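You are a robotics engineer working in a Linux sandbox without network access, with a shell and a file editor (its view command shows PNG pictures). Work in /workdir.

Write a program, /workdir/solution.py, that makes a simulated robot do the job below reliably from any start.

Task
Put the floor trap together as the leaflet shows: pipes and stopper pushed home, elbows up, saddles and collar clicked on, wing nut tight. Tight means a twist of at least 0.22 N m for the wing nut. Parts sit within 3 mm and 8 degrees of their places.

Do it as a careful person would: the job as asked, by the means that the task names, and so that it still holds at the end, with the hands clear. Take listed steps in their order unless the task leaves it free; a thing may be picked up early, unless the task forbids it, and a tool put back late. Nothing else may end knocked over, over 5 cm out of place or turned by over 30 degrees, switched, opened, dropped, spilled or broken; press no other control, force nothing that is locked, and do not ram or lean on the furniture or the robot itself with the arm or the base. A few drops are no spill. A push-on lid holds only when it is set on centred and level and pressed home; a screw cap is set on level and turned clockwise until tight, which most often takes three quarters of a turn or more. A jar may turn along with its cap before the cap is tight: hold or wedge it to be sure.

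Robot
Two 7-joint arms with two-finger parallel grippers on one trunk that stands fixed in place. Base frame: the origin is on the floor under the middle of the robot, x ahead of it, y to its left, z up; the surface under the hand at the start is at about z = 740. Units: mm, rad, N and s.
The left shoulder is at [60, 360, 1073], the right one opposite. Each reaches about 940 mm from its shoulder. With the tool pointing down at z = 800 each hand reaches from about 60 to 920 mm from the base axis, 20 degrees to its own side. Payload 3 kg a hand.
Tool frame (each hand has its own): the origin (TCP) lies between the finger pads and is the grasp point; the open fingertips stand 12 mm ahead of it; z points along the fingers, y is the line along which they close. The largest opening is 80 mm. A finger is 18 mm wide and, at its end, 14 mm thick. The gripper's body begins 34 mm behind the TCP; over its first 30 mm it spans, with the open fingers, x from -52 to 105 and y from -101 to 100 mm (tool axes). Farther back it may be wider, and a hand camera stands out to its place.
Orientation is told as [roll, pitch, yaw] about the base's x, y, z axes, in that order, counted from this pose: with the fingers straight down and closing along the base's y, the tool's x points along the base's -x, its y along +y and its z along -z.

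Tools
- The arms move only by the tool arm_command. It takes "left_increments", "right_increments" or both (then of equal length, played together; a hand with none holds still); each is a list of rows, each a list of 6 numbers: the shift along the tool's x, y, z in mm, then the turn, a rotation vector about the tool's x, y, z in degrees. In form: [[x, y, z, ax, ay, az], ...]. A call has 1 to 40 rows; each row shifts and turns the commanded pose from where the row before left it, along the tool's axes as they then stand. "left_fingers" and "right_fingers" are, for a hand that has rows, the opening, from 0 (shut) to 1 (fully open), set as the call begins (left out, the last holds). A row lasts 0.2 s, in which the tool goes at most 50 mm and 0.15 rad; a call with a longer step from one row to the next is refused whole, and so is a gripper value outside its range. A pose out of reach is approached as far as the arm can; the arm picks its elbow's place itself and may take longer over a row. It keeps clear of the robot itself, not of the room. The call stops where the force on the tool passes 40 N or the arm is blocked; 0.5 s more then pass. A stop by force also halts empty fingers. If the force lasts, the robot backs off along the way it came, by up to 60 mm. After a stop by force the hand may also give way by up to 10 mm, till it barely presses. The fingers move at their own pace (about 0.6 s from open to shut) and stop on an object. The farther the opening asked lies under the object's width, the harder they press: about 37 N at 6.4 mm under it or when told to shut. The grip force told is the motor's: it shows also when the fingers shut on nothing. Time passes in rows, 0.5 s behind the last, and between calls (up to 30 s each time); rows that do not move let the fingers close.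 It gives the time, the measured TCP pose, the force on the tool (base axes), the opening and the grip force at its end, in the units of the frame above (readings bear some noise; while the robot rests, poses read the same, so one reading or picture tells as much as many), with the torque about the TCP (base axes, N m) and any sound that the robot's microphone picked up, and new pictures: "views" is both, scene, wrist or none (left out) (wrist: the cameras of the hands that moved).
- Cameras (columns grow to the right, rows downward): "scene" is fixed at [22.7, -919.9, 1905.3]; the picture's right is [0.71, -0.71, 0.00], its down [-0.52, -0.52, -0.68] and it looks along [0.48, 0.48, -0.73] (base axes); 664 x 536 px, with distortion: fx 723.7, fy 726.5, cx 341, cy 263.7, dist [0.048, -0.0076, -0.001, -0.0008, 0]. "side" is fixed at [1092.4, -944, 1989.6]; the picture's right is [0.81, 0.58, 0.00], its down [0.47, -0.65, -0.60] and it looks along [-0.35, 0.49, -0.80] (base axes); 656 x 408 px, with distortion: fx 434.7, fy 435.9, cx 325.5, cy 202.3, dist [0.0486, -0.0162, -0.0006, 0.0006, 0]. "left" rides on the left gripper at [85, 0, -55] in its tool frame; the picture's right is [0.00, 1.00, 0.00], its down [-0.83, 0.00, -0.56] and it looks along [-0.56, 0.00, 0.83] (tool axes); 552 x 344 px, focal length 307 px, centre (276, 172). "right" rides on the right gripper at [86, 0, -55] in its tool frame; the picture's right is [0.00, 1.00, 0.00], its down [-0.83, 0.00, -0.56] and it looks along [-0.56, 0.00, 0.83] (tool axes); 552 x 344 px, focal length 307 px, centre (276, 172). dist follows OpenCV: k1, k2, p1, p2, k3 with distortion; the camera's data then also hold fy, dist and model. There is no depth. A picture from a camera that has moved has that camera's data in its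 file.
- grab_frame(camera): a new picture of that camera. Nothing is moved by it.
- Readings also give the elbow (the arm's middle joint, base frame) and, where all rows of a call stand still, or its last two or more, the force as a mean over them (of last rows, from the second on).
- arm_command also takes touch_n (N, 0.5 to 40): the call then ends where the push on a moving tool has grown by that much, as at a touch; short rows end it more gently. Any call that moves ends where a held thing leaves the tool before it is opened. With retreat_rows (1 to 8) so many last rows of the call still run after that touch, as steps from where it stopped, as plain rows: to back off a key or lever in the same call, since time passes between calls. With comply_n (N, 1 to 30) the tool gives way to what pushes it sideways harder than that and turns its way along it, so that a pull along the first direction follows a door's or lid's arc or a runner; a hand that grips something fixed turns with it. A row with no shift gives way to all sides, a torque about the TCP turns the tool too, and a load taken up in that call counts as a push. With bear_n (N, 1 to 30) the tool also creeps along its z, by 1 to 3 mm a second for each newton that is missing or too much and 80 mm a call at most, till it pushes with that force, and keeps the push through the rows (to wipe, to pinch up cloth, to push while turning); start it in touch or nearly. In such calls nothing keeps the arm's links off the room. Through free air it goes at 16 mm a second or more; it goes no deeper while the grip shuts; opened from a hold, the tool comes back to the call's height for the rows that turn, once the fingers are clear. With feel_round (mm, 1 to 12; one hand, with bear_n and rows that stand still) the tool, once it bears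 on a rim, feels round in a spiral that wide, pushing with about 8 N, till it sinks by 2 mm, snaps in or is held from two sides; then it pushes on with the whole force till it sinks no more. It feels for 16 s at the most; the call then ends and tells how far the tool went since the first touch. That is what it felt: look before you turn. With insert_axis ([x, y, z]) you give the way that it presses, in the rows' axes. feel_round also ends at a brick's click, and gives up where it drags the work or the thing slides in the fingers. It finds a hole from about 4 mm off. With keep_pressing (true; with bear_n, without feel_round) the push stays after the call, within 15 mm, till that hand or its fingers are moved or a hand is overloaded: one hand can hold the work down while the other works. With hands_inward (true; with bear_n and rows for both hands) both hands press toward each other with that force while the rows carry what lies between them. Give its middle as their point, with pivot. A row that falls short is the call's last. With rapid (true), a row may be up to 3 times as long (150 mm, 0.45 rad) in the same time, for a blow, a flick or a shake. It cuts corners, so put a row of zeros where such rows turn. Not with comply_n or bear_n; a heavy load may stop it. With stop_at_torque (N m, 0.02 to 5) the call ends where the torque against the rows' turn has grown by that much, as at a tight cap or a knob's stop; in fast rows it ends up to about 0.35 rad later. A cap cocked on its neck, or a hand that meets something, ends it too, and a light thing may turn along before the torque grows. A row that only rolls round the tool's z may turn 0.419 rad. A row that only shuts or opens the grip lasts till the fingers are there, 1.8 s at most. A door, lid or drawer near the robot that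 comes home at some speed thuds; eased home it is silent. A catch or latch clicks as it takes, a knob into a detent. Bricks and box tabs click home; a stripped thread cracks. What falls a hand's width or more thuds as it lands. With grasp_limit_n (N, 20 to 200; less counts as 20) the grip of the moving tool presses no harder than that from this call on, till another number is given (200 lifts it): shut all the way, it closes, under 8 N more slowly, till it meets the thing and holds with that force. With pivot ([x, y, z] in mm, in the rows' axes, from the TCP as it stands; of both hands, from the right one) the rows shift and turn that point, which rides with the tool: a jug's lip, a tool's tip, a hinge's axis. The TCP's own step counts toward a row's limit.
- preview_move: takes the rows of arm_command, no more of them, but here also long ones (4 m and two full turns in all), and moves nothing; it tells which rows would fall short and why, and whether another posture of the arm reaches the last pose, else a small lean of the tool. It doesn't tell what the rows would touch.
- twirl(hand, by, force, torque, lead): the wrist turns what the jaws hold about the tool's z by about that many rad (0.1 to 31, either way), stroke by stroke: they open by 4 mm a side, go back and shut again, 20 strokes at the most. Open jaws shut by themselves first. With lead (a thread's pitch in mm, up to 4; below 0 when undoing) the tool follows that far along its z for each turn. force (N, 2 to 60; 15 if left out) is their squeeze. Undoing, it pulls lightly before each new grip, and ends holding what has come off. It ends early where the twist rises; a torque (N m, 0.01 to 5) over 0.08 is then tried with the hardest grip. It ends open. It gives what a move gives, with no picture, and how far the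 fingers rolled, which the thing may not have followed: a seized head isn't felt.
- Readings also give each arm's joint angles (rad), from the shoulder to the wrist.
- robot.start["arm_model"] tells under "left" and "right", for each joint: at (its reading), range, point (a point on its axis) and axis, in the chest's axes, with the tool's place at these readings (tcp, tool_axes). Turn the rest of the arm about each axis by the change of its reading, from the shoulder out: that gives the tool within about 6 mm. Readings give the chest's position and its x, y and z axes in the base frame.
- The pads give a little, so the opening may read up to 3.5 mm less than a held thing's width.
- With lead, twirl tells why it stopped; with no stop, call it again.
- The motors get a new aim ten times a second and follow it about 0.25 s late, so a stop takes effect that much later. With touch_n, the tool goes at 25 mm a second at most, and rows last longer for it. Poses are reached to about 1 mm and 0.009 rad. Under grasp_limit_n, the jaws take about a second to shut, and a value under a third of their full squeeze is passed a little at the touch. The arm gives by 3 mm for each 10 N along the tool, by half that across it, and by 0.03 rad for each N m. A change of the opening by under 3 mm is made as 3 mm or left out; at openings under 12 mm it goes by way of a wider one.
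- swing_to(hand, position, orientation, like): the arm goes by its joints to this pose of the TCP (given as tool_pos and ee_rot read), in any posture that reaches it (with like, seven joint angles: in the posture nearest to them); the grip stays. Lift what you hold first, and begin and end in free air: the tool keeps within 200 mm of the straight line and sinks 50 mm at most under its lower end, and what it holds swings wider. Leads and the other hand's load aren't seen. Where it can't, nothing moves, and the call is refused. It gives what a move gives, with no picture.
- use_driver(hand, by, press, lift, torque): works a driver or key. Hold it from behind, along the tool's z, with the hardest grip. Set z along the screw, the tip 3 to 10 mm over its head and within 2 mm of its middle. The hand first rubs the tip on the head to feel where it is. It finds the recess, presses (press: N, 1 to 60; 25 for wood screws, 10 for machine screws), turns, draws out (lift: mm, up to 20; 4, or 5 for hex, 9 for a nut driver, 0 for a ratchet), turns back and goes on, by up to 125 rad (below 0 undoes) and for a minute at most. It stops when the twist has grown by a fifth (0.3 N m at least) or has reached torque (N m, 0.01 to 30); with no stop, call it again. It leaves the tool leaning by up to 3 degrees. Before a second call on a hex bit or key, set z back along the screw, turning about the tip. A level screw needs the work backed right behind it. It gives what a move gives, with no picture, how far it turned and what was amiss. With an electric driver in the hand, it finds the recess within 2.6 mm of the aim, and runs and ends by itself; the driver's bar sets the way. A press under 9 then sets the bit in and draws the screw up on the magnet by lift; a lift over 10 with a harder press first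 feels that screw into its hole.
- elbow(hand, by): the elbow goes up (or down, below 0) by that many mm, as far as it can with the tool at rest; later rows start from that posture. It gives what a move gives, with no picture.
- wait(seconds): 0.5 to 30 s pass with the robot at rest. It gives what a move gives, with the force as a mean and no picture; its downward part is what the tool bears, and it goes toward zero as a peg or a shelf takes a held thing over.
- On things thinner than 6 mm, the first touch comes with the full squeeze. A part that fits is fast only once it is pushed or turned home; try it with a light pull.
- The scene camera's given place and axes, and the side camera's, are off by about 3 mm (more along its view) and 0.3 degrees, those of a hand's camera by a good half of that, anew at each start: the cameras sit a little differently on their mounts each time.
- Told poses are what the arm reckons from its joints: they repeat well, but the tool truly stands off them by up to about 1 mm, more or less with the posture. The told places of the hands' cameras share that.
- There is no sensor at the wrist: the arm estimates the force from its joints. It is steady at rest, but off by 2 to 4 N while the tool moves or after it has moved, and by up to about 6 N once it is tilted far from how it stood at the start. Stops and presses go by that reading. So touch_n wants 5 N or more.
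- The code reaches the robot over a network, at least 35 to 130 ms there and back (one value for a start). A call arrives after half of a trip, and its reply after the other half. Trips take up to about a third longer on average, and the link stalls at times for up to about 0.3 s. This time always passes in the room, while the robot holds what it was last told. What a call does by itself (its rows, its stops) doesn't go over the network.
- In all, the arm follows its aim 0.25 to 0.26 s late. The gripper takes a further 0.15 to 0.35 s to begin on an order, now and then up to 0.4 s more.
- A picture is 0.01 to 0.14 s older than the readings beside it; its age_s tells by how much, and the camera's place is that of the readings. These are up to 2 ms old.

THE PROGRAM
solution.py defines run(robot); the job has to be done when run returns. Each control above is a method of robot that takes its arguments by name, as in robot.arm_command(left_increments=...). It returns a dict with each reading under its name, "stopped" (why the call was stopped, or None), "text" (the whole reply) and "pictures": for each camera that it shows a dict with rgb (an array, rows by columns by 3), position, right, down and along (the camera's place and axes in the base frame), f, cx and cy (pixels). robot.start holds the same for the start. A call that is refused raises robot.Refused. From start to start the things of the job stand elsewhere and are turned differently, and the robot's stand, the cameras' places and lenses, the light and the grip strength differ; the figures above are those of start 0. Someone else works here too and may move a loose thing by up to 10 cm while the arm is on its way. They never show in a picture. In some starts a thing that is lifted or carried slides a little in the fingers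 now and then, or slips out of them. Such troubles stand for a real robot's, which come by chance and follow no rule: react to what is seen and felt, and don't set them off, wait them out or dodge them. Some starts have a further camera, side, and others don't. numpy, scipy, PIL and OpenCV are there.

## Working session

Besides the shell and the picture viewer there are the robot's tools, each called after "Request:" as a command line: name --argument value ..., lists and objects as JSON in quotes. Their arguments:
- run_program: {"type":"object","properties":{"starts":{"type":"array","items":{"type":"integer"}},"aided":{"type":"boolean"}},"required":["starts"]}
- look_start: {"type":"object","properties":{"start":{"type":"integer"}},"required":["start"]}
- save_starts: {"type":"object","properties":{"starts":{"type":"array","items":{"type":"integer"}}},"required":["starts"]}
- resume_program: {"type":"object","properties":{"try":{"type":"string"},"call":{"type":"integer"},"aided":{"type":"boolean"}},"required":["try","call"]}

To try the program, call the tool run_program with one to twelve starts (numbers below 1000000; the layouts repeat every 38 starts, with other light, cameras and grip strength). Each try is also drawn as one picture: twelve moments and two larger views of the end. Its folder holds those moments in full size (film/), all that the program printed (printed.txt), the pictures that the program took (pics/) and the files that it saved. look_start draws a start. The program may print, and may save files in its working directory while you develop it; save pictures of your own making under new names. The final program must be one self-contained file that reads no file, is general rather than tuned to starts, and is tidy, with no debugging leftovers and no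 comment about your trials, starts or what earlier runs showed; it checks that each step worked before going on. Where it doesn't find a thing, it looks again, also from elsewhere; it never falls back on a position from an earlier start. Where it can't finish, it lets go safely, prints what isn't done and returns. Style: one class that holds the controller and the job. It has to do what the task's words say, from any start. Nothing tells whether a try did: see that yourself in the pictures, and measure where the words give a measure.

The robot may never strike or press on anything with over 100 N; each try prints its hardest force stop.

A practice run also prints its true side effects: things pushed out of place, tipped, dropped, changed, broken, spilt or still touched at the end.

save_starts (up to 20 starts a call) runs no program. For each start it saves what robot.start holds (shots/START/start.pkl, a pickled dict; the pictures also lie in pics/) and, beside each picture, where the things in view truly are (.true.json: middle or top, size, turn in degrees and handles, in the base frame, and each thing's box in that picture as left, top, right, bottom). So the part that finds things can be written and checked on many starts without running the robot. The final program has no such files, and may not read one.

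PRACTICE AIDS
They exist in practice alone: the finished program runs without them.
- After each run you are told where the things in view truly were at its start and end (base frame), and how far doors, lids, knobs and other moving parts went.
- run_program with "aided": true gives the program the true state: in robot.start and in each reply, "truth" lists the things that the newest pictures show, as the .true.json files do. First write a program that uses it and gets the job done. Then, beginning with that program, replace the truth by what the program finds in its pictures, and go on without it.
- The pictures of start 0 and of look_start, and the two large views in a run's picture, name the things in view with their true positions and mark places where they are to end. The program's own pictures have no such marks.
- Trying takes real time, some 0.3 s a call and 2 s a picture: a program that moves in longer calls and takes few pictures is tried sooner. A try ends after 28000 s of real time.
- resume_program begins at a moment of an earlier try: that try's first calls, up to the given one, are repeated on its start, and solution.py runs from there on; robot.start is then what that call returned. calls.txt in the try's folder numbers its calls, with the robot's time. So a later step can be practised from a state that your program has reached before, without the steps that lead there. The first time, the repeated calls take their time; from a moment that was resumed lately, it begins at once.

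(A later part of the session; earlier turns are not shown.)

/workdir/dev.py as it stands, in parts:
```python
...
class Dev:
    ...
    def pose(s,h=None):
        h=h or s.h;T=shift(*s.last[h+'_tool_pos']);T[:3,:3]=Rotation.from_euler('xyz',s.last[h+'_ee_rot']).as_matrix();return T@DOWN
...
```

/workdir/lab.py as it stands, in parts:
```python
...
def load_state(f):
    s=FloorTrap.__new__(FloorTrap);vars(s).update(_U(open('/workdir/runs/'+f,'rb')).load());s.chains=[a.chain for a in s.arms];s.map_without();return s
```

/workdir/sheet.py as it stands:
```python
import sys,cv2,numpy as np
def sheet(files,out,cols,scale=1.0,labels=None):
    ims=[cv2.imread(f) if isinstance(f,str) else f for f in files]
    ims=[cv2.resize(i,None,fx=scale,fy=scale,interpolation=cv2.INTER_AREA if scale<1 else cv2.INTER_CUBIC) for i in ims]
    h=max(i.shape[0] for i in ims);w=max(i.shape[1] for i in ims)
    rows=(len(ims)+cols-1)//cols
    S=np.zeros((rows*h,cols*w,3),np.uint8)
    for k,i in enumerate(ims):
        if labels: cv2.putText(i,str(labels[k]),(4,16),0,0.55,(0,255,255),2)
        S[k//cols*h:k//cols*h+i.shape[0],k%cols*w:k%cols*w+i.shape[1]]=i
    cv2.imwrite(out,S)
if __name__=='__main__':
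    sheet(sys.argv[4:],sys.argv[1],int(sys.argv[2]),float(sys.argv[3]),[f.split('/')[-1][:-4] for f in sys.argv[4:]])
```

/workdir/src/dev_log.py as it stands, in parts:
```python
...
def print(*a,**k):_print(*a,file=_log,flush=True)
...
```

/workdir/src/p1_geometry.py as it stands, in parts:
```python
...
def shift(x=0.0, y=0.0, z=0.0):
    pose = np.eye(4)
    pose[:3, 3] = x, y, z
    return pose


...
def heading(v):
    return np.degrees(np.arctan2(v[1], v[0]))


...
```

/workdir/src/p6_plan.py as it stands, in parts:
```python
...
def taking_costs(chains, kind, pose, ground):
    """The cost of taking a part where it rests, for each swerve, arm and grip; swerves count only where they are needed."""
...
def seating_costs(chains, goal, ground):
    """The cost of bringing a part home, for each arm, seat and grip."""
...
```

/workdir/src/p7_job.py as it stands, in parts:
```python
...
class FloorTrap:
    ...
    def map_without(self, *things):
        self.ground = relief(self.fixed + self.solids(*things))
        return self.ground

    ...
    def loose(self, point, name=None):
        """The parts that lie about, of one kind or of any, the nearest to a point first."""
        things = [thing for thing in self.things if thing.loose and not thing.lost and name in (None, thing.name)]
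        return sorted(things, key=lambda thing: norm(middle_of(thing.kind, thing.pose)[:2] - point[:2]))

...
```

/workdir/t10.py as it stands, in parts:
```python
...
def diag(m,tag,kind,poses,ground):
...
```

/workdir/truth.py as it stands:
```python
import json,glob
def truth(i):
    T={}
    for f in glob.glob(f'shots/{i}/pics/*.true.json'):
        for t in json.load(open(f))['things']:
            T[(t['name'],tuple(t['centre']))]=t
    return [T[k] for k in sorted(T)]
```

```bash
cd /workdir; tail -n +271 src/p7_job.py; cat src/dev_log.py lab.py
```

```text
            view = self.look(arm)
            found = settle(thing.kind, thing.pose, [view], others, 2.5)
            if height:
                found = max(found, refine(thing.kind, thing.pose, [view], others), key=lambda fit: fit.score + 0.1 * (fit is found))
            if found.score < FOUND:
                thing.lost = True
                raise Setback(f"the {thing.name} is not where it was")
            thing.pose = found.pose
            change = difference(planned @ grip, thing.pose @ grip)
            if norm(change[:3]) > 8 or norm(change[3:]) > 10:
                raise Setback(f"the {thing.name} lies otherwise than was thought")
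            self.descend(arm, shift(z=height) @ swerved(thing.pose @ grip, grips.opening[leg.grip], leg.swerve)[0])
        self.fingers(arm, 0)
        width = self.reading(arm, "gripper_width")
        if not -4.5 < width - grips.width[leg.grip] < 2.5:
            self.fingers(arm, opening)
            raise Setback(f"the fingers missed the {thing.name}")
        arm.held, arm.grip, arm.width, arm.opening = thing, grip, width, grips.opening[leg.grip]
        self.map_without(thing)
        self.lift(arm, 25)

    def see_held(self, arm, view):
        """Finds out how the part sits in the fingers."""
        kind, tool = arm.held.kind, self.tool(arm)
        fits = [fit(kind.solids, tool @ inverse(arm.grip), tool @ shift(z=PAD), leeway, [view])
                for leeway in ([1.5, 0.4, 1.5, 0.5, 2, 1], [6, 0.5, 6, 1.5, 12, 4])]
        found = fits[int(fits[1].quality * fits[1].seen > 1.25 * fits[0].quality * fits[0].seen + 4)]
        if found.quality > 0.3:
            arm.grip = inverse(found.pose) @ tool

    def see_seat(self, arm, view, seat):
        """The shift of the trap around a seat, as this view shows it."""
        solids = placed(KINDS["trap"].solids, self.trap) + self.solids(*(thing for thing in self.things if thing.loose))
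        near = [solid for solid in solids if distance([solid], seat[None, :3, 3])[0] < 90]
        held = placed(arm.held.kind.solids, self.tool(arm) @ inverse(arm.grip))
        found = fit(near, np.eye(4), seat, [0.8, 0.8, 0.5, 0, 0, 0], [view], held + solids)
        return found.pose if found.quality > 0.3 and found.seen > 60 else np.eye(4)

    def set_down(self, arm, pose):
        thing = arm.held
        self.travel(arm, shift(z=40) @ pose @ arm.grip)
        self.see_held(arm, self.look(arm))
        self.descend(arm, shift(z=8) @ pose @ arm.grip)
        self.move(arm, shift(z=-3) @ pose @ arm.grip, pace=1, touch_n=5)
        self.release(arm, arm.opening)
        thing.pose = pose
        self.lift(arm, 60)

    def line_up(self, arm, goal, seat):
        """Brings a part before its seat, and returns the seat as it shows from there."""
        back, seen = shift(*-goal.way * (goal.depth + 8)), seat
        self.travel(arm, shift(z=60) @ back @ seat @ arm.grip)
        for _ in range(2):
            view = self.look(arm)
            self.see_held(arm, view)
            seen = self.see_seat(arm, view, seen) @ seat
            self.descend(arm, back @ seen @ arm.grip)
        return seen

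    def ahead(self, arm, goal, seat):
        """How far the held part still is from its seat."""
        return ((seat @ arm.grip)[:3, 3] - self.tool(arm)[:3, 3]) @ goal.way

    def enter(self, arm, goal, seat):
        """Slides a part in till it is nearly home; where it meets the rim, feels round for the way in."""
        short = 0.0 if goal.finish == "slide" else 2.5
        self.move(arm, shift(*-goal.way * short) @ seat @ arm.grip, pace=2, touch_n=10)
        if self.ahead(arm, goal, seat) > 4.5 and not self.heard():
            self.command(arm, "arm_command", **{f"{arm.hand}_increments": [[0.0] * 6] * 3}, bear_n=8, feel_round=4,
                         insert_axis=(goal.way @ self.told(arm)[:3, :3]).tolist())
            arm.aim = self.told(arm)
        if self.ahead(arm, goal, seat) > min(goal.depth / 2, 7) and not self.heard():
            self.move(arm, shift(*-goal.way * (goal.depth + 8 - self.ahead(arm, goal, seat))) @ self.tool(arm), pace=4)
            raise Setback(f"the {goal.name} does not go in")

    def push(self, arm, way, most):
        """Pushes, a little harder each time, till something snaps or the force is reached; tells whether it snapped."""
        idle = self.reading(arm, "wrist_force") @ way
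        for _ in range(24):
            whole = self.move(arm, shift(*1.5 * way) @ self.aimed(arm))
            if self.heard():
                return True
            if not whole or min(idle, 2) - self.reading(arm, "wrist_force") @ way > most:
                break
        return False

    def screw(self, arm):
        """Turns the nut down in half turns, with a new grip for each, till it is tight."""
        thing, grip = arm.held, arm.grip
        sense = np.sign(arm.chain.axes[6] @ arm.chain.tool[:3, 2])
        stroke = 90 + sense * np.degrees(arm.chain.limits[6].mean() - self.reading(arm, "joint angles")[6])

        def roll(degrees, sink=0.0, **options):
            nut, shares = self.aimed(arm) @ inverse(grip), np.linspace(0, 1, 2 + int(abs(degrees) / 20))[1:]
            return self.move(arm, *(shift(*nut[:3, 3]) @ turn(Z, -share * degrees) @ shift(*-nut[:3, 3] - share * sink * Z)
                                    @ nut @ grip for share in shares), spin=20, **options)

        for _ in range(30):
            if stroke > 10 and not roll(stroke, 0.65 * stroke / 180, stop_at_torque=0.35):
                for _ in range(24):
                    roll(4)
                    self.command(arm, "wait", seconds=0.5)
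                    if self.reading(arm, "wrist_torque")[2] > 0.6:
                        return True
            arm.held, stroke = None, 180
            self.fingers(arm, 58)
            roll(-stroke)
            self.fingers(arm, 0)
            arm.held = thing
        return False

    def press(self, thing):
        """Presses the collar on with the tips of the open fingers, near its middle; tells whether it clicked."""
        tools = np.array([thing.pose @ turn(Z, a) @ shift(13, 0, 38 + 12) @ DOWN @ turn(Z, b) for a in range(0, 360, 30) for b in (0, 180)])
        costs = [tool_costs(chain, shift(z=3) @ tools, self.map_without(), np.full(len(tools), 80.0)) for chain in self.chains]
        index, best = np.unravel_index(np.argmin(costs), np.shape(costs))
        arm = self.arms[index]
        self.fingers(arm, 80)
        self.travel(arm, shift(z=15) @ tools[best])
        self.move(arm, tools[best], pace=2, touch_n=7)
        clicked = self.heard() or self.push(arm, -Z, 34)
        self.lift(arm, 60)
        return clicked

    def fit_in(self, arm, goal, seat):
        """Brings the held part home and lets go of it; tells whether it is fast there."""
        thing = arm.held
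        seen = self.line_up(arm, goal, seat)
        self.enter(arm, goal, seen)
        fast = self.heard() or goal.finish == "slide" or self.push(arm, goal.way, {"snap": 37, "rest": 12}.get(goal.finish, 6))
        if goal.finish == "screw":
            fast = self.screw(arm)
        self.release(arm, 58 if goal.finish == "screw" else arm.opening)
        thing.pose, thing.loose = shift(z={"slide": -21, "screw": -8}.get(goal.finish, 0)) @ seat, False
        self.lift(arm, 70)
        self.verify(arm, thing)
        return fast or goal.finish == "rest" or goal.finish == "press" and self.press(thing)

    def verify(self, arm, thing):
        found = fit(thing.kind.solids, thing.pose, thing.pose, [2, 2, 2, 2, 2, 2], [self.look(arm)], self.scenery(thing))
        return found

    # ------------------------------------------------------------ the job

    def to_come(self, *stretches):
        """The solids of the parts not yet fitted, at these shares of the last stretch to their seats."""
        return [solid for goal in self.goals for share in stretches
                for solid in placed(goal.kind.solids, shift(*-goal.way * share * (goal.depth + 8)) @ goal.seats[0])]

    def loose(self, point, name=None):
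        """The parts that lie about, of one kind or of any, the nearest to a point first."""
        things = [thing for thing in self.things if thing.loose and not thing.lost and name in (None, thing.name)]
        return sorted(things, key=lambda thing: norm(middle_of(thing.kind, thing.pose)[:2] - point[:2]))

    def aside(self, thing, *without):
        """The leg to a stop where a part is in no one's way and can still be taken when the rest is built."""
        takes = taking_costs(self.chains, thing.kind, thing.pose, self.map_without(thing, *without))
        later = relief(self.fixed + self.solids(thing) + self.to_come(0, 1))
        stops = [stop for stop in free_stops(thing.kind, self.trap, later)
                 if norm(stop[:2, 3] - thing.pose[:2, 3]) > 80 and norm(stop[:2, 3] - self.trap[:2, 3]) > 240]
        if not stops or not np.isfinite(takes).any():
            return Record(cost=np.inf)
        goal = next(goal for goal in self.goals if goal.kind is thing.kind)
        return detour(self.chains, thing.kind, takes, seating_costs(self.chains, goal, self.ground).min(1), np.array(stops), later)

    def homeward(self, thing, goal, *without):
        """The next leg of a part's way: home, if that is easy, or else to a stop from where it is."""
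        ground = self.map_without(thing, *without)
        takes, seats = taking_costs(self.chains, thing.kind, thing.pose, ground), seating_costs(self.chains, goal, ground)
        leg = best_leg(takes, seats, goal.seats, True)
        if leg.cost > 7 and np.isfinite(takes).any() and len(stops := free_stops(thing.kind, self.trap, ground)):
            leg = min(leg, detour(self.chains, thing.kind, takes, seats.min(1), stops, ground), key=lambda way: way.cost)
        return leg

    def in_the_way(self):
        """A part that a pipe would run into, or that would be hard to take once the trap is built, if there is one."""
        built = self.fixed + self.solids(*self.loose(self.trap[:3, 3]))
        for thing in self.loose(self.trap[:3, 3]):
            gap = distance(self.to_come(0, 1), apply(thing.pose, thing.kind.points)).min()
            if thing.kind is not self.goals[0].kind and thing.judged is not thing.pose and gap < 150:
                last = max(k for k, goal in enumerate(self.goals) if goal.kind is thing.kind)
                before = [s for goal in self.goals[:last] for s in placed(goal.kind.solids, goal.seats[0])]
                now, then = (taking_costs(self.chains, thing.kind, thing.pose, relief(built + more)).min() for more in ([], before))
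                if gap < 8 or then > max(now + 2, 5):
                    return thing
                thing.judged = thing.pose
        return None

    def unblock(self, thing, planner):
        """The part to move next and its leg: this part, or a neighbour that keeps the hand from it."""
        leg = planner(thing)
        if leg.cost > 25:
            for other in self.loose(middle_of(thing.kind, thing.pose))[1:4]:
                if planner(thing, other).cost < min(leg.cost - 15, 99) and np.isfinite((away := self.aside(other)).cost):
                    return other, away
        return thing, leg

    def choose(self, goal):
        """The part to move next, and its leg."""
        while thing := self.in_the_way():
            chosen, leg = self.unblock(thing, self.aside)
            if np.isfinite(leg.cost):
                return chosen, leg
            thing.judged = thing.pose
        options = []
        for thing in sorted(self.loose(goal.seats[0, :3, 3], goal.name), key=lambda thing: thing is not self.last):
            options.append((thing, self.homeward(thing, goal)))
            if options[-1][1].cost < 25:
                return options[-1]
        if not options:
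            raise Setback(f"no {goal.name} is to be seen")
        thing, leg = self.unblock(min(options, key=lambda option: option[1].cost)[0], lambda part, *more: self.homeward(part, goal, *more))
        if not np.isfinite(leg.cost):
            raise Setback(f"no grip leads the {goal.name} to its place")
        return thing, leg

    def advance(self, goal):
        """Carries out one leg towards a goal; tells whether the goal is reached."""
        self.find_again()
        thing, leg = self.choose(goal)
        self.last = thing
        self.take(thing, leg)
        if not leg.last:
            self.set_down(self.arms[leg.arm], leg.end)
            return False
        if not self.fit_in(self.arms[leg.arm], goal, leg.end):
            print(f"The {goal.name} may not be fast.")
        return True

    def recover(self):
        """Sets down what is held, where it was taken, and raises the hands."""
        for arm in self.arms:
            try:
                if arm.held:
                    self.set_down(arm, arm.held.pose)
                elif not arm.parked:
                    self.lift(arm, 60)
            except Setback as setback:
                print(f"While backing off, {setback}.")

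    def assemble(self):
        self.take_stock()
        while self.goals:
            for _ in range(14):
                try:
                    if self.advance(self.goals[0]):
                        break
                except Setback as setback:
                    print(f"Trying again: {setback}.")
                    self.recover()
            else:
                break
            self.goals.pop(0)
        self.map_without()
        for arm in self.arms:
            self.park(arm)
        print("Not done: " + ", ".join(goal.name for goal in self.goals) if self.goals else "The floor trap is put together.")


def run(robot):
    FloorTrap(robot).assemble()


# ================= DEV =================
import pickle,time,os,io,traceback
_log=open('log.txt','w');_print=print
def print(*a,**k):_print(*a,file=_log,flush=True)
np.set_printoptions(precision=1,suppress=True,linewidth=200)
class _P(pickle.Pickler):
    def persistent_id(self,o):
        return next((n for n,k in KINDS.items() if k is o),None) if isinstance(o,Record) else None
class _U(pickle.Unpickler):
    def persistent_load(self,n):return KINDS[n]
class _Robot:
    def __init__(s,r):s.r=r;s.start=r.start;s.Refused=r.Refused;s.n=0;s.pics=0;s.tag=''
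    def __getattr__(s,name):
        def call(**k):
            try:out=getattr(s.r,name)(**k)
            except s.r.Refused as e:
                print('   #%d %s REFUSED %s'%(s.n,name,str(e)[:200]));raise
            finally:s.n+=1
            if name=='grab_frame':s.pics+=1;return out
            x=' | '.join(l for l in out['text'].split('\n') if not l.startswith(('clock','left','right_','right j','chest','pictures','stops so','stopped','hardest press')))
            h=k.get('hand') or ('left' if 'left_increments' in k else 'right' if 'right_increments' in k else s.h);s.h=h
            if out['stopped'] or x or s.tag:
                print('   #%d %s %s %s F%s T%.2f w%.1f %s %s'%(s.n,s.tag or name,h[0],np.array(out[h+'_tool_pos']),np.array(out[h+'_wrist_force']).round().astype(int),out[h+'_wrist_torque'][2],out[h+'_gripper_width'],(out['stopped'] or '').replace('stopped in ','').replace('the force on the tool ','F ').replace(' hand)',')').replace('; the commanded pose is now the measured one','')[:110],x[:200]))
            return out
        return call
def _draw(v,models,name,others=()):
    im=cv2.resize(np.clip(v.rgb-12,0,255).astype(np.uint8)[...,::-1],None,fx=1.5,fy=1.5,interpolation=cv2.INTER_CUBIC)
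    for m,col in zip(models,((0,255,0),(255,0,255),(0,255,255))):
        for p in visible_edges(v,m,others).pixels: cv2.circle(im,tuple(((p+.5)*24-8).astype(int)),10,col,-1,cv2.LINE_AA,4)
    cv2.imwrite(name+'.jpg',im[::-1,::-1],[cv2.IMWRITE_JPEG_QUALITY,85])
_fit=fit;_fits=[]
def fit(*a,**k):
    r=_fit(*a,**k);_fits.append(r);del _fits[:-4];return r
class Dev(FloorTrap):
    def say(s,*a):print('#%d t%.0f'%(s.robot.n,s.readings['clock']),*a,flush=True)
    def look(s,arm):
        s.view=super().look(arm);return s.view
    def take_stock(s):
        if RESUME:
            d=_U(open('/workdir/runs/%s/state_%d.pkl'%RESUME,'rb')).load();r=s.readings;vars(s).update(d);s.readings={**s.readings,**r};s.chains=[a.chain for a in s.arms];s.robot.n=RESUME[1];return
        super().take_stock()
        s.say('trap',s.trap[:3,3],'%.2f'%heading(s.trap[:3,0]),'cpu %.0f'%time.process_time())
        for a in s.arms:print('  ',a.hand,'mount',a.mount.round(2).tolist(),'pads',a.pads[:3,3],'bias',a.bias[:3,3]+(a.bias[:3,:3]-np.eye(3))@s.trap[:3,3])
        print('  ',' '.join('%s%s'%(t.name[:3],'LOST' if t.lost else middle_of(t.kind,t.pose).round().astype(int)) for t in s.things))
    def find_lost(s,views,*a):
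        lost=[t for t in s.things if t.lost];super().find_lost(views,*a)
        if len(lost)<10:s.say('find_lost',len(views),' '.join('%s%s'%(t.name[:3],'LOST' if t.lost else (middle_of(t.kind,t.pose).round(),t.pose[2,:3].round(1))) for t in lost))
        if len(lost)<10 or any(t.lost for t in lost):_P(open('views_%d.pkl'%s.robot.n,'wb')).dump(([Record(**{**vars(v),'rgb':(v.rgb-12).round().clip(0,255).astype(np.uint8),'slopes':None,'likeness':{}}) for v in views],s.things,s.trap))
    def advance(s,goal):
        _P(open('state_%d.pkl'%s.robot.n,'wb')).dump({k:({a:b for a,b in v.items() if a!='pictures'} if k=='readings' else v) for k,v in vars(s).items() if k not in('robot','view','ground')})
        if STOP and goal.name==STOP:raise SystemError
        return super().advance(goal)
    def take(s,thing,leg):
        G=grips_of(thing.kind);g=G.tool[leg.grip];p=thing.pose;s.n0=s.robot.n
        s.say('TAKE',thing.name,'rl'[leg.arm],middle_of(thing.kind,p).round(),'cost %.1f w%.0f lean %.0f>%.0f sw %s'%(leg.cost,G.width[leg.grip],leaning(p@g),leaning(leg.end@g),leg.swerve),'home' if leg.last else leg.end[:3,3].round())
        try:super().take(thing,leg)
        finally:
            print('   seen',difference(shift(*p[:3,3]),thing.pose@inverse(p)@shift(*p[:3,3]))[[0,1,5]],'q%.2f'%_fits[-1].quality,'w',s.reading(s.arms[leg.arm],'gripper_width'))
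            if hasattr(s,'view'):_draw(s.view,[placed(thing.kind.solids,thing.pose)],'d%04d_take_%s'%(s.robot.n,thing.name))
    def see_held(s,arm,view):
        g=arm.grip;super().see_held(arm,view);t=s.tool(arm)
        print('   held',difference(inverse(g)@g,inverse(arm.grip@shift(z=PAD))@g@shift(z=PAD)),'q',' '.join('%.2f/%d'%(f.quality,f.seen) for f in _fits[-2:]))
        _draw(view,[placed(arm.held.kind.solids,t@inverse(arm.grip))],'d%04d_held_%s'%(s.robot.n,arm.held.name))
    def see_seat(s,arm,view,seat):
        r=super().see_seat(arm,view,seat);print('   seat',r[:3,3],'q%.2f/%d'%(_fits[-1].quality,_fits[-1].seen))
        held=placed(arm.held.kind.solids,s.tool(arm)@inverse(arm.grip));rest=placed(placed(KINDS['trap'].solids,s.trap)+s.solids(*(t for t in s.things if t.loose)),r)
        _draw(view,[held,rest],'d%04d_held_%s'%(s.robot.n,arm.held.name),held+rest);return r
    def tagged(s,tag,f,*a):
        old,s.robot.tag=s.robot.tag,tag
        try:return f(*a)
        finally:s.robot.tag=old
    def enter(s,arm,goal,seat):
        s.cur=goal,seat;s.tagged('enter',super().enter,arm,goal,seat);print('   ahead %.1f'%s.ahead(arm,goal,seat))
    def push(s,arm,way,most):
        n=s.robot.n;r=super().push(arm,way,most);print('   push',r,'calls',s.robot.n-n,'F',s.reading(arm,'wrist_force'),'ahead %.1f'%s.ahead(arm,*s.cur) if arm.held else '');return r
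    def screw(s,arm):return s.tagged('screw',super().screw,arm)
    def verify(s,arm,thing):
        r=super().verify(arm,thing);f=_fits[-1];print('   verify',f.moved,'q%.2f/%d'%(f.quality,f.seen));_draw(s.view,[placed(thing.kind.solids,thing.pose),placed(thing.kind.solids,f.pose)],'d%04d_done_%s'%(s.robot.n,thing.name));return r
def run(robot):
    d=Dev(_Robot(robot))
    try:d.assemble()
    except SystemError:pass
    except Exception:print(traceback.format_exc());raise
    d.say('end pics',d.robot.pics,'cpu %.0f'%time.process_time())
import glob,pickle,time,sys
for _f in sorted(glob.glob('/workdir/src/p[1-7]*.py')): exec(compile(open(_f).read(),_f,'exec'))
from sheet import sheet
np.set_printoptions(precision=2,suppress=True,linewidth=200)
NAMES={'test bung':'bung','siphon baffle':'baffle','sealing lid':'lid','inlet branch':'branch','pipe saddle':'saddle','blanking stopper':'stopper','outlet pipe':'outlet','riser collar':'collar','wing nut':'nut','leaflet':'leaflet'}
STARTS=[0,1,10,12,17,21,24,28]
def survey(s):
    st,shots,things=pickle.load(open(f'/workdir/runs/014_start{s}/survey.pkl','rb'));V=[]
    for h,tag,tool,q,pic in shots:
        v=make_view(pic,tool,80);v.hand=h;v.tag=tag;v.q=np.array(q);v.tool=tool;V.append(v)
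    return st,V,things
def true_poses(t):
    """candidate model poses for a truth record"""
    n=NAMES[t['name']];k=KINDS[n];c=np.array(t['centre']);y=t['yaw']
    def at(yaw,r,off):
        R=turn(Z,yaw)@r;o=c-R[:3,:3]@np.array(off,float);return shift(o[0],o[1],TABLE)@R
    if n=='branch': return [at(y-90,k.rests[0],(-37,0,13.5))]
    if n in('outlet','stopper'): return [at(y-90,k.rests[0],(0,0,0))]
    if n=='baffle': return [at(a,k.rests[0],(0,0,43)) for a in(0,180)]
    if n=='leaflet': return [at(y+90,k.rests[0],(0,0,148))]
    if n=='saddle': return [at(y+a,k.rests[int(c[2]>760)],(0,0,29)) for a in(0,180,90,-90)]
    return [at(y,k.rests[0],(0,0,0))]
def true_trap(things):
    b=[t for t in things if t['name']=='siphon baffle'][0];return shift(b['centre'][0]-87,b['centre'][1]+275,752)
def draw(v,models,scale=2,others=()):
    im=cv2.resize(np.clip(v.rgb-12,0,255).astype(np.uint8)[...,::-1],None,fx=scale,fy=scale,interpolation=cv2.INTER_CUBIC)
    for m in models:
        e=visible_edges(v,m,others)
        for p,w in zip(e.pixels,e.weights): cv2.circle(im,tuple(((p+.5)*scale*16-8).astype(int)),12,(0,255,0) if w>.5 else (255,128,0),-1,cv2.LINE_AA,4)
    return im
def calibrated(s):
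    st,V,things=survey(s);cal=pickle.load(open('/workdir/tmp/cal.pkl','rb'))
    for v in V:v.pose=v.told@nudge(cal[s,v.hand][0])
    return st,V,things,{h:cal[s,h][1] for h in('left','right')}
class _U(pickle.Unpickler):
    def persistent_load(self,n):return KINDS[n]
def load_views(f):
    V,things,trap=_U(open('/workdir/runs/'+f,'rb')).load()
    for v in V:
        v.rgb=v.rgb.astype(np.float32)+12;v.slopes=[cv2.Sobel(v.rgb,-1,dx,1-dx,scale=0.125) for dx in (1,0)]
    return V,things,trap
def load_state(f):
    s=FloorTrap.__new__(FloorTrap);vars(s).update(_U(open('/workdir/runs/'+f,'rb')).load());s.chains=[a.chain for a in s.arms];s.map_without();return s
```

```bash
cd /workdir; ls runs | tail -12; ls runs/022_start4 | grep -v "^d0\|^state" | head -30; cat t9.py; cat t10.py; cat t7.py
```

```text
016_start0
017_start0
018_start0
019_start0
020_start0
021_start0
022_start1
022_start3
022_start4
022_start5
022_start6
022_start8
calls.txt
film
film.png
log.txt
pics
printed.txt
solution.py
views_1003.pkl
views_1017.pkl
views_1058.pkl
views_1104.pkl
views_1118.pkl
views_1159.pkl
views_1205.pkl
views_454.pkl
views_498.pkl
views_544.pkl
views_583.pkl
views_625.pkl
views_671.pkl
views_713.pkl
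views_755.pkl
views_801.pkl
views_815.pkl
views_856.pkl
views_902.pkl
views_916.pkl
views_957.pkl
from lab import *
from truth import truth
st=pickle.load(open('shots/0/start.pkl','rb'))
class Mock(FloorTrap):
    def take_stock(self):
        T=truth(self.s);self.trap=true_trap(T);self.fixed=placed(KINDS['trap'].solids,self.trap);self.line=''
        self.things=[Record(name=NAMES[t['name']],kind=KINDS[NAMES[t['name']]],pose=true_poses(t)[0],judged=None,lost=False,loose=t['name']!='leaflet') for t in T]
        if not any(t.name=='leaflet' for t in self.things): self.things.append(Record(name='leaflet',kind=KINDS['leaflet'],pose=shift(*(self.trap[:2,3]+[240,30]),740)@KINDS['leaflet'].rests[0],lost=False,loose=False))
        for t in self.things:self.fixed+=placed(t.kind.holder,t.pose@inverse(t.kind.rests[0]))
        for g in self.goals:g.seats,g.way=self.trap@g.seats,self.trap[:3,:3]@g.way
        self.goals=[g for i,g in enumerate(self.goals) if sum(t.kind is g.kind for t in self.things)>sum(h.kind is g.kind for h in self.goals[:i])]
        self.line='%2d (%d,%d) n%d'%(self.s,*self.trap[:2,3],len(self.things));self.legs=0
    def take(self,thing,leg):
        g=grips_of(thing.kind).tool[leg.grip];self.legs+=1
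        self.line+=' %s%s:%s%.0f(%d>%d)%s'%('' if thing.kind is self.goals[0].kind else '*',thing.name[:3],'rl'[leg.arm],leg.cost,leaning(thing.pose@g),leaning(leg.end@g),'s%d,%.1f'%tuple(leg.swerve) if leg.swerve.any() else '');self.arms[leg.arm].held=thing
    def set_down(self,arm,pose):arm.held.pose=pose;arm.held=None
    def fit_in(self,arm,goal,seat):t=arm.held;t.pose=shift(z=-21*(goal.name=='baffle'))@seat;t.loose=False;arm.held=None;return True
    def park(self,arm):pass
    def recover(self):raise SystemError
if __name__=='__main__':
  import io,contextlib
  for s in [int(a) for a in sys.argv[1:]] or range(38):
    m=Mock(Record(start=st));m.s=s;t0=time.time();o=io.StringIO()
    with contextlib.redirect_stdout(o):
        try:m.assemble()
        except SystemError:pass
    print(m.line,'legs',m.legs,'t%.0f'%(time.time()-t0),'' if 'put together' in o.getvalue() else '!!! '+o.getvalue().strip(),flush=True)
from t9 import *
def diag(m,tag,kind,poses,ground):
    g=grips_of(kind);own=np.array([own_costs(kind,p) for p in poses]);r,c=np.nonzero(np.isfinite(own));tools=poses[r]@g.tool[c]
    pts,mm=hand_points(tools,g.opening[c],g.width[c]);hr=headroom(ground,pts,mm);hb=hr[:,mm==1].min(1);hf=hr[:,mm==0].min(1)
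    line='%s grips %d own %d body %d fingers %d both %d'%(tag,len(g.tool),len(r),(hb>=0).sum(),(hf>=0).sum(),((hb>=0)&(hf>=0)).sum())
    k=(hb>=0)&(hf>=0)
    for h,ch in zip('rl',m.chains):
        q,ok=postures(ch,tools);a=arm_room(ground,*arm_balls(ch,q));line+=' | %s ik %d +hand %d +arm %d'%(h,ok.sum(),(ok&k).sum(),(ok&k&(a>=0)).sum())
        if (ok&k).any() and not (ok&k&(a>=0)).any():line+=' best %.0f'%a[ok&k].max()
    print(line)
class M(Mock):
    def advance(self,goal):
        self.n=getattr(self,'n',0)+1 if getattr(self,'g',None) is goal else 0;self.g=goal
        if self.n>3:self.recover()
        return super().advance(goal)
    def recover(self):
        g=self.goals[0];th=self.loose(g.seats[0,:3,3],g.name)[0];ground=self.map_without(th)
        print(self.line);print(g.name,(inverse(self.trap)@th.pose)[:3,3],'yaw %.0f'%heading(th.pose[:3,1]));diag(self,'  take',th.kind,th.pose[None],ground);diag(self,'  seat',th.kind,g.seats,ground);diag(self,'  entry',th.kind,shift(*-g.way*(g.depth+8))@g.seats,ground)
        im=np.clip((self.map_without()[0]-740)*2,0,255).astype(np.uint8)[50:370,65:715][::-1,::-1];ims.append(cv2.applyColorMap(im,cv2.COLORMAP_TURBO))
        raise SystemError
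if __name__=='__main__':
  ims=[]
  for s in map(int,sys.argv[1:]):
    m=M(Record(start=st));m.s=s
    try:m.assemble()
    except SystemError:pass
  if ims:sheet(ims,'tmp/a.png',2,1.1,sys.argv[1:])
from lab import *
parts=pickle.load(open('tmp/parts.pkl','rb'))
def per(n): return {1:1e-3,12:180}.get(len(KINDS[n].yaws),360)
def err(n,P,s):
    return min((norm(P[:3,3]-Q[:3,3]).round(1),round(abs((heading(P[:3,1])-heading(Q[:3,1])+per(n)/2)%per(n)-per(n)/2))) for m,Q in parts[s] if m==n)
for s in [int(a) for a in sys.argv[1:]] or STARTS:
    st,V,things=survey(s);t0=time.time()
    for h in('left','right'):
        w=wood_tones([v for v in V if v.hand==h and v.tag[0]=='s'])
        for v in V:
            if v.hand==h:v.wood=w
    floor=np.zeros(CELLS,int);allowed=np.ones(CELLS,bool)
    t=time.time();r=search(KINDS['trap'],[v for v in V if v.tag[0]=='s'],[],floor,allowed,1);line='%d trap %.2f %s %.0fs'%(s,r[0].score,err('trap',r[0].pose,s),time.time()-t)
    T={h:calibrate([v for v in V if v.hand==h],r[0].pose)[1] for h in('left','right')};trap=T['right']
    for v in V:v.pose=trap@inverse(T[v.hand])@v.pose
    known=placed(KINDS['trap'].solids,trap)[1:]
    G=np.stack(np.meshgrid(*[CORNER[i]+CELL*np.arange(CELLS[i]) for i in(0,1)],[746],indexing='ij'),-1).reshape(-1,3)
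    floor=2*(distance(placed(KINDS['trap'].solids[:1],trap),G)<0).reshape(CELLS)
    for n in('leaflet','lid','branch','outlet','stopper','collar','baffle','bung','saddle','nut'):
        k=KINDS[n];t=time.time();R=search(k,V,known,floor,allowed,k.count+1);line+=' | '+n[:3]
        for i,r in enumerate(R):
            e=err(n,r.pose,s);line+=' %s%.2f/%.2f%s'%('' if i<k.count else '(',r.quality,r.score,'' if e[0]<3.5 and e[1]<3 or i>=k.count else '!%s,%s'%e)
        for r in R[:k.count]:known+=placed(k.solids,r.pose)
    print(line,'t %.0f'%(time.time()-t0),flush=True)
```

View /workdir/start0/pics/000_scene.png

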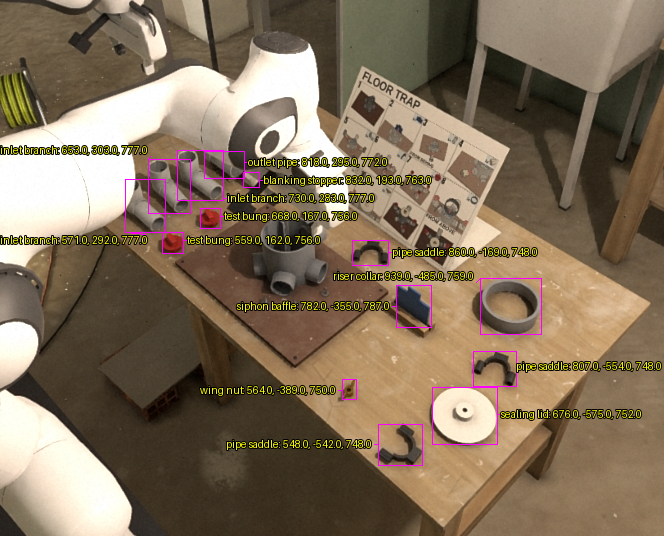

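```bash
cd /workdir; export OMP_NUM_THREADS=1; grep -h "TAKE\|Trying" runs/022_start8/log.txt | cut -c1-130 | uniq | head -24; cat > t22.py <<'E'
from t10 import *
m=load_state('022_start8/state_437.pkl')
g=m.goals[0];print(g.name,m.trap[:3,3])
for th in m.loose(g.seats[0,:3,3],g.name):
    ground=m.map_without(th);print(th.pose[:3,3],th.pose[2,:3],heading(th.pose[:3,1]))
    diag(m,'  take',th.kind,th.pose[None],ground);diag(m,'  seat',th.kind,g.seats,ground);diag(m,'  entry',th.kind,shift(*-g.way*(g.depth+8))@g.seats,ground)
    print(taking_costs(m.chains,th.kind,th.pose,ground).min(),seating_costs(m.chains,g,ground).min())
E
python3 t22.py; for s in 1 3 5 6; do echo == $s; grep -h "TAKE.*home\|verify\|push" runs/022_start$s/log.txt | awk '/TAKE/{n=substr($4,1,3)} /push/{p=$2" "$NF} /verify/{gsub(/ +/," ");print n,p,$0;p=""}' | sed 's/ verify//' | tr '\n' ';' ; echo; done
```

```text
#140 t309 TAKE bung r [819. -31. 756.] cost 7.8 w30 lean 10>10 sw [0.  0.5] [ 520. -600.  740.]
#161 t363 TAKE baffle r [ 731. -355.  787.] cost 0.5 w32 lean 8>10 sw [0. 0.] home
Trying again: the baffle lies otherwise than was thought.
#166 t377 TAKE baffle r [ 733. -355.  787.] cost 0.5 w32 lean 8>10 sw [0. 0.] home
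Trying again: the baffle lies otherwise than was thought.
#172 t390 TAKE baffle r [ 732. -355.  787.] cost 0.5 w32 lean 8>10 sw [0. 0.] home
#194 t438 TAKE outlet l [768. 294. 771.] cost 3.7 w50 lean 12>31 sw [0. 0.] home
#225 t490 TAKE stopper l [825. 193. 763.] cost 2.6 w45 lean 20>20 sw [0. 0.] home
#253 t533 TAKE branch r [506. 297. 776.] cost 4.7 w47 lean 13>10 sw [0. 0.] home
#288 t596 TAKE branch l [662. 333. 776.] cost 4.2 w47 lean 3>0 sw [0. 0.] home
#321 t645 TAKE branch l [586. 340. 776.] cost 1.1 w47 lean 3>0 sw [0. 0.] home
#353 t691 TAKE saddle r [ 493. -275.  769.] cost 0.9 w28 lean 10>10 sw [0. 0.] home
#386 t743 TAKE saddle r [ 615. -397.  748.] cost 11.8 w28 lean 26>65 sw [0. 0.] [540.  60. 752.]
#405 t784 TAKE saddle l [540.  60. 781.] cost 0.8 w28 lean 10>10 sw [0. 0.] home
Trying again: no grip leads the saddle to its place.
saddle [645.06 -80.09 752.  ]
[1109.3   474.09  740.  ] [0. 0. 1.] -146.0595439348073
  take grips 950 own 372 body 312 fingers 372 both 312 | r ik 0 +hand 0 +arm 0 | l ik 0 +hand 0 +arm 0
  seat grips 950 own 744 body 92 fingers 640 both 92 | r ik 476 +hand 92 +arm 92 | l ik 612 +hand 92 +arm 92
  entry grips 950 own 744 body 300 fingers 740 both 300 | r ik 490 +hand 226 +arm 218 | l ik 640 +hand 248 +arm 240
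inf 0.3945213821694633
== 1
baf   [ 0.5 -0.8 0.4 -0.8 -0.2 -0.6] q0.67/60;out True 0.1  [-0.2 0.1 0.1 0. -0.1 -0. ] q0.77/201;sto True 1.8  [ 0.4 -0.2 -0. -0.1 0.2 0. ] q0.83/93;bra True -1.3  [-0.5 0.3 -0.8 -0.3 0.2 -0. ] q0.69/182;bra True -2.1  [-0.7 0.1 -0.9 -0.1 0.1 -0. ] q0.64/184;bra True -1.3  [-0.8 -0.3 -0.8 -0.2 0.2 0.1] q0.70/190;sad True -0.5  [ 1.2 0. -0.7 0.1 -0.4 0.1] q0.56/128;sad True 0.2  [ 0.6 -0. -0.3 0.3 -0. -0.1] q0.55/93;sad True -0.1  [ 0.6 0.5 0.2 0.3 -0.7 0.1] q0.50/117;bun False 4.3  [-0.4 -1. 4.4 1.4 -0.4 -3.7] q0.63/117;bun False 2.8  [-0.6 0.5 3.5 -0.1 -1.1 0.1] q0.63/119;bun False 2.3  [-0.2 -0.6 1.7 0.5 -0.4 0.4] q0.64/111;col False 0.2  [ 0.7 0.3 1.1 -0. -0.6 0. ] q0.64/298;lid False -0.4  [-0.3 -0.2 -0. 0. 0. 0. ] q0.75/240;nut False -0.5  [ 0.2 -0.3 -0.3 0.2 0.5 0. ] q0.29/77;
== 3
baf   [-0.6 0.1 -0. 0. 0.6 -0.1] q0.48/84;out True 0.2  [0.3 0.1 0.1 0. 0.3 0. ] q0.77/193;sto True -0.6  [-0. -0.5 0. -0.4 0.4 0.1] q0.81/97;bra True -1.0  [-0.6 0.2 -0.8 -0.1 0.3 0.2] q0.73/185;bra True -1.3  [-0.4 -0.2 -0.3 -0.6 0.2 -0. ] q0.59/187;bra True -1.3  [-1. 0.6 -0.7 -0. 0. -0. ] q0.64/184;sad True -0.5  [ 1.1 -0.3 -1.1 -0. -0.5 0.2] q0.56/114;sad True 0.2  [-0.4 -0.3 -0.2 -0.2 0.1 0. ] q0.54/106;sad True 0.1  [ 0.3 0.1 0.3 0.1 -0.6 0.2] q0.52/117;bun False 2.2  [ 0.4 0.5 1.6 0.5 0.4 -0. ] q0.64/109;bun False 4.8  [ 0.1 -0.6 4. 0.4 -0.5 -0.2] q0.68/108;bun False 0.1  [-1.2 0.6 0.3 -0. 0.2 0.4] q0.65/110;col False 0.2  [ 0.3 0.2 1.1 0.1 -0.5 -0. ] q0.68/301;lid False -0.6  [-0.1 -0.2 -0.2 0.1 -0. 0. ] q0.74/239;nut False -0.2  [ 0.1 0. -0.6 -0.1 -0. -0.2] q0.27/77;
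== 5
baf   [-0. -0.5 -0.1 0.2 -0. -0. ] q0.56/60;out True 0.0  [ 0. -0.2 0.5 0. 0.6 0.2] q0.67/178;sto True 1.0  [ 0.4 0.4 -0.1 -0.4 0.4 -0.2] q0.78/92;bra True -1.2  [-0.5 0.1 -1.1 -0. 0.3 0. ] q0.68/187;bra True -1.6  [-0.7 0.3 -0.6 0.3 0.1 0.1] q0.57/184;bra True -1.0  [-0.3 0.5 -0.9 -0.4 0.1 -0. ] q0.62/179;sad True -0.1  [ 1.1 -0.1 -1.3 -0. -0.6 0.2] q0.53/113;sad True 0.3  [ 0.3 0.2 -0.3 0.4 -0.8 -0.3] q0.48/103;sad True -0.6  [ 0.3 -0. -0. 0.3 -0.6 0.1] q0.48/112;bun False 3.2  [-0.1 0.5 2.6 -0.2 -0. 0.6] q0.56/107;bun False 5.2  [-0.7 0.1 4.4 -1. 0. 0.3] q0.60/109;bun False 0.1  [ 0.4 1.5 0.9 -0.4 0. -1.7] q0.59/110;col False -0.4  [ 0.5 -0.4 1.4 0.2 -0.4 -0. ] q0.57/299;lid False -0.7  [ 0. -0.4 -0.1 0.2 0.1 -0. ] q0.70/240;nut False -0.7  [-0.1 -0.1 -0.3 -0.6 0.1 0.1] q0.21/78;
== 6
baf   [ 0.9 -0.1 0.3 0.1 -0.8 0. ] q0.48/97;out True 0.3  [ 0.1 0.2 0.5 -0. 0.6 0.2] q0.70/175;sto True -0.2  [-0.2 0.3 -0.2 -0.3 0.1 -0. ] q0.83/94;bra False -5.7  [ 1.4 3.5 -0.6 -0.5 0.4 2. ] q0.64/188;bra True -2.2  [-0.7 -0.1 -0.4 -0.7 0. -0. ] q0.62/187;bra True -1.1  [-0.9 0.7 -0.7 -0.4 0.1 -0. ] q0.67/185;sad True -0.6  [ 1. -0.1 -1. -0. -0.5 -0. ] q0.50/112;sad True -0.1  [0.2 0.1 0.3 0. 0. 0.4] q0.56/125;sad True -0.8  [-0.4 -0.3 -0.3 -0.3 0.7 0.1] q0.46/115;bun False 1.2  [-4.6 0.9 0.1 0.3 -0.9 -0.3] q0.65/109;bun False 0.3  [ 0.6 -0.7 0.8 -0.1 -0.9 -0.5] q0.58/113;bun False 0.3  [ 0.3 -0.6 1.4 -0.1 -0.6 0.5] q0.63/118;col False -0.7  [-0.1 0.1 1. 0.2 -0.5 0. ] q0.64/301;lid False -0.2  [ 0.4 -0.3 0. 0.3 -0. -0. ] q0.71/245;nut False -1.1  [ 0.1 -0.2 -0.4 -0.2 -0.2 -0. ] q0.24/81;
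```

```bash
cd /workdir; export OMP_NUM_THREADS=1; cat t21.py; ls runs/022_start*/views_* | grep -v start4; grep -h "find_lost\|LOST" runs/022_start[58]/log.txt | cut -c1-420
```

```text
from lab import *
V,things,trap=load_views(sys.argv[1]);n=sys.argv[2];k=KINDS[n];p=np.array([float(a) for a in sys.argv[3].split(',')])
known=placed(KINDS['trap'].solids[1:],trap)+[s for t in things if not t.lost for s in placed(t.kind.solids,t.pose)]
print([(t.name[:3],None if t.pose is None else middle_of(t.kind,t.pose).round().tolist(),t.lost) for t in things if t.name==n])
floor=2*(inset(KINDS['trap'].solids[0],trap,SPOTS)>0);allowed=inset(BENCH,trap,SPOTS)>0
vol=colour_volume(V,k.colour,known,16)
G=sorted([g for r in k.rests for g in guesses(k,r,vol,floor,allowed,7)],key=lambda g:-g[0])[:10]
for sc,P in G:
    f=settle(k,P,V,known,4,2);print('%.2f'%sc,middle_of(k,P).round(),P[2,:3].round(1),'%.0f'%heading(P[:3,1]),'-> %.2f %.2f'%(f.quality,f.score))
ims=[]
for v in best_views(V,p,known,4):
    px,d,_=project(v,p);h=70*v.f/d;sc=150/h;M=np.array([[-sc,0,150+sc*px[0]],[0,-sc,150+sc*px[1]]])
    ims.append(np.vstack([cv2.warpAffine(im,M,(300,300)) for im in (np.clip(v.rgb-12,0,255).astype(np.uint8)[...,::-1].copy(),cv2.cvtColor((likeness(v,k.colour)*uncovered(v,known)*255).astype(np.uint8),cv2.COLOR_GRAY2BGR))]))
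cv2.imwrite('tmp/a.png',np.hstack(ims))
runs/022_start1/views_402.pkl
runs/022_start1/views_634.pkl
runs/022_start3/views_184.pkl
runs/022_start5/views_140.pkl
runs/022_start5/views_517.pkl
runs/022_start5/views_98.pkl
runs/022_start6/views_188.pkl
runs/022_start6/views_447.pkl
runs/022_start8/views_140.pkl
runs/022_start8/views_98.pkl
   lea[1001   21  873] lid[ 676 -460  752] bra[625 398 776] bra[729 428 776] braLOST out[818 394 771] sto[867 270 763] col[ 852 -433  759] baf[ 780 -256  787] bun[855 179 756] bun[629 286 756] bun[758 295 756] sad[ 911 -301  748] sad[ 641 -333  748] sad[ 845 -142  748] nut[ 575 -237  750]
#140 t300 find_lost 11 bra(array([546., 372., 776.]), array([0.1, 0. , 1. ]))
#517 t972 find_lost 4 sad(array([ 548., -371.,  748.]), array([-1.,  0., -0.]))
   lea[ 963 -123  873] lid[ 644 -552  752] bra[662 333 776] bra[586 340 776] bra[506 297 776] out[768 294 771] sto[825 193 763] col[ 852 -527  759] baf[ 731 -355  787] bun[678 212 756] bun[550 183 756] bun[819 -31 756] sad[ 615 -397  748] sad[1109  474  769] sadLOST nut[ 523 -464  750]
#140 t309 find_lost 11 sad(array([ 493., -275.,  769.]), array([0., 0., 1.]))
```

```bash
cd /workdir; export OMP_NUM_THREADS=1; python3 t21.py 022_start8/views_98.pkl saddle 679,-287,769; cp tmp/a.png tmp/b.png; python3 t21.py 022_start5/views_98.pkl branch 546,372,776; python3 -c "
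import cv2,numpy as np
cv2.imwrite('tmp/a.png',np.vstack([cv2.imread('tmp/b.png'),cv2.imread('tmp/a.png')]))"
```

```text
[('sad', [615.0, -397.0, 748.0], False), ('sad', [1109.0, 474.0, 769.0], False), ('sad', None, True)]
0.36 [1059.  540.  748.] [-1.  0. -0.] 165 -> 0.14 0.21
0.35 [ 496. -272.  781.] [0. 0. 1.] 165 -> 0.19 0.29
0.34 [935.  60. 748.] [-1.  0. -0.] 165 -> 0.24 0.24
0.33 [1054.  525.  748.] [-1.  0. -0.] -150 -> 0.11 0.15
0.33 [ 496. -272.  781.] [0. 0. 1.] -15 -> 0.19 0.29
0.33 [1063.  530.  748.] [-1.  0. -0.] -120 -> 0.13 0.16
0.32 [966.  87. 748.] [-1.  0. -0.] 30 -> 0.03 0.04
0.32 [938.  99. 748.] [-1.  0. -0.] 30 -> 0.06 0.07
0.32 [945.  60. 748.] [-1.  0. -0.] -165 -> 0.20 0.19
0.31 [ 680. -288.  769.] [0. 0. 1.] 180 -> 0.42 0.46
[('bra', [625.0, 398.0, 776.0], False), ('bra', [729.0, 428.0, 776.0], False), ('bra', None, True)]
0.47 [544. 346. 776.] [0.1 0.  1. ] 180 -> 0.14 0.24
0.47 [548. 374. 776.] [0.1 0.  1. ] -0 -> 0.12 0.22
0.46 [555. 393. 776.] [0.1 0.  1. ] -10 -> 0.08 0.14
0.45 [544. 366. 776.] [0.1 0.  1. ] 180 -> 0.44 0.70
0.43 [555. 361. 776.] [0.1 0.  1. ] -30 -> 0.09 0.13
0.43 [547. 327. 776.] [0.1 0.  1. ] -170 -> 0.10 0.16
0.42 [548. 422. 776.] [0.1 0.  1. ] -0 -> 0.11 0.16
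```

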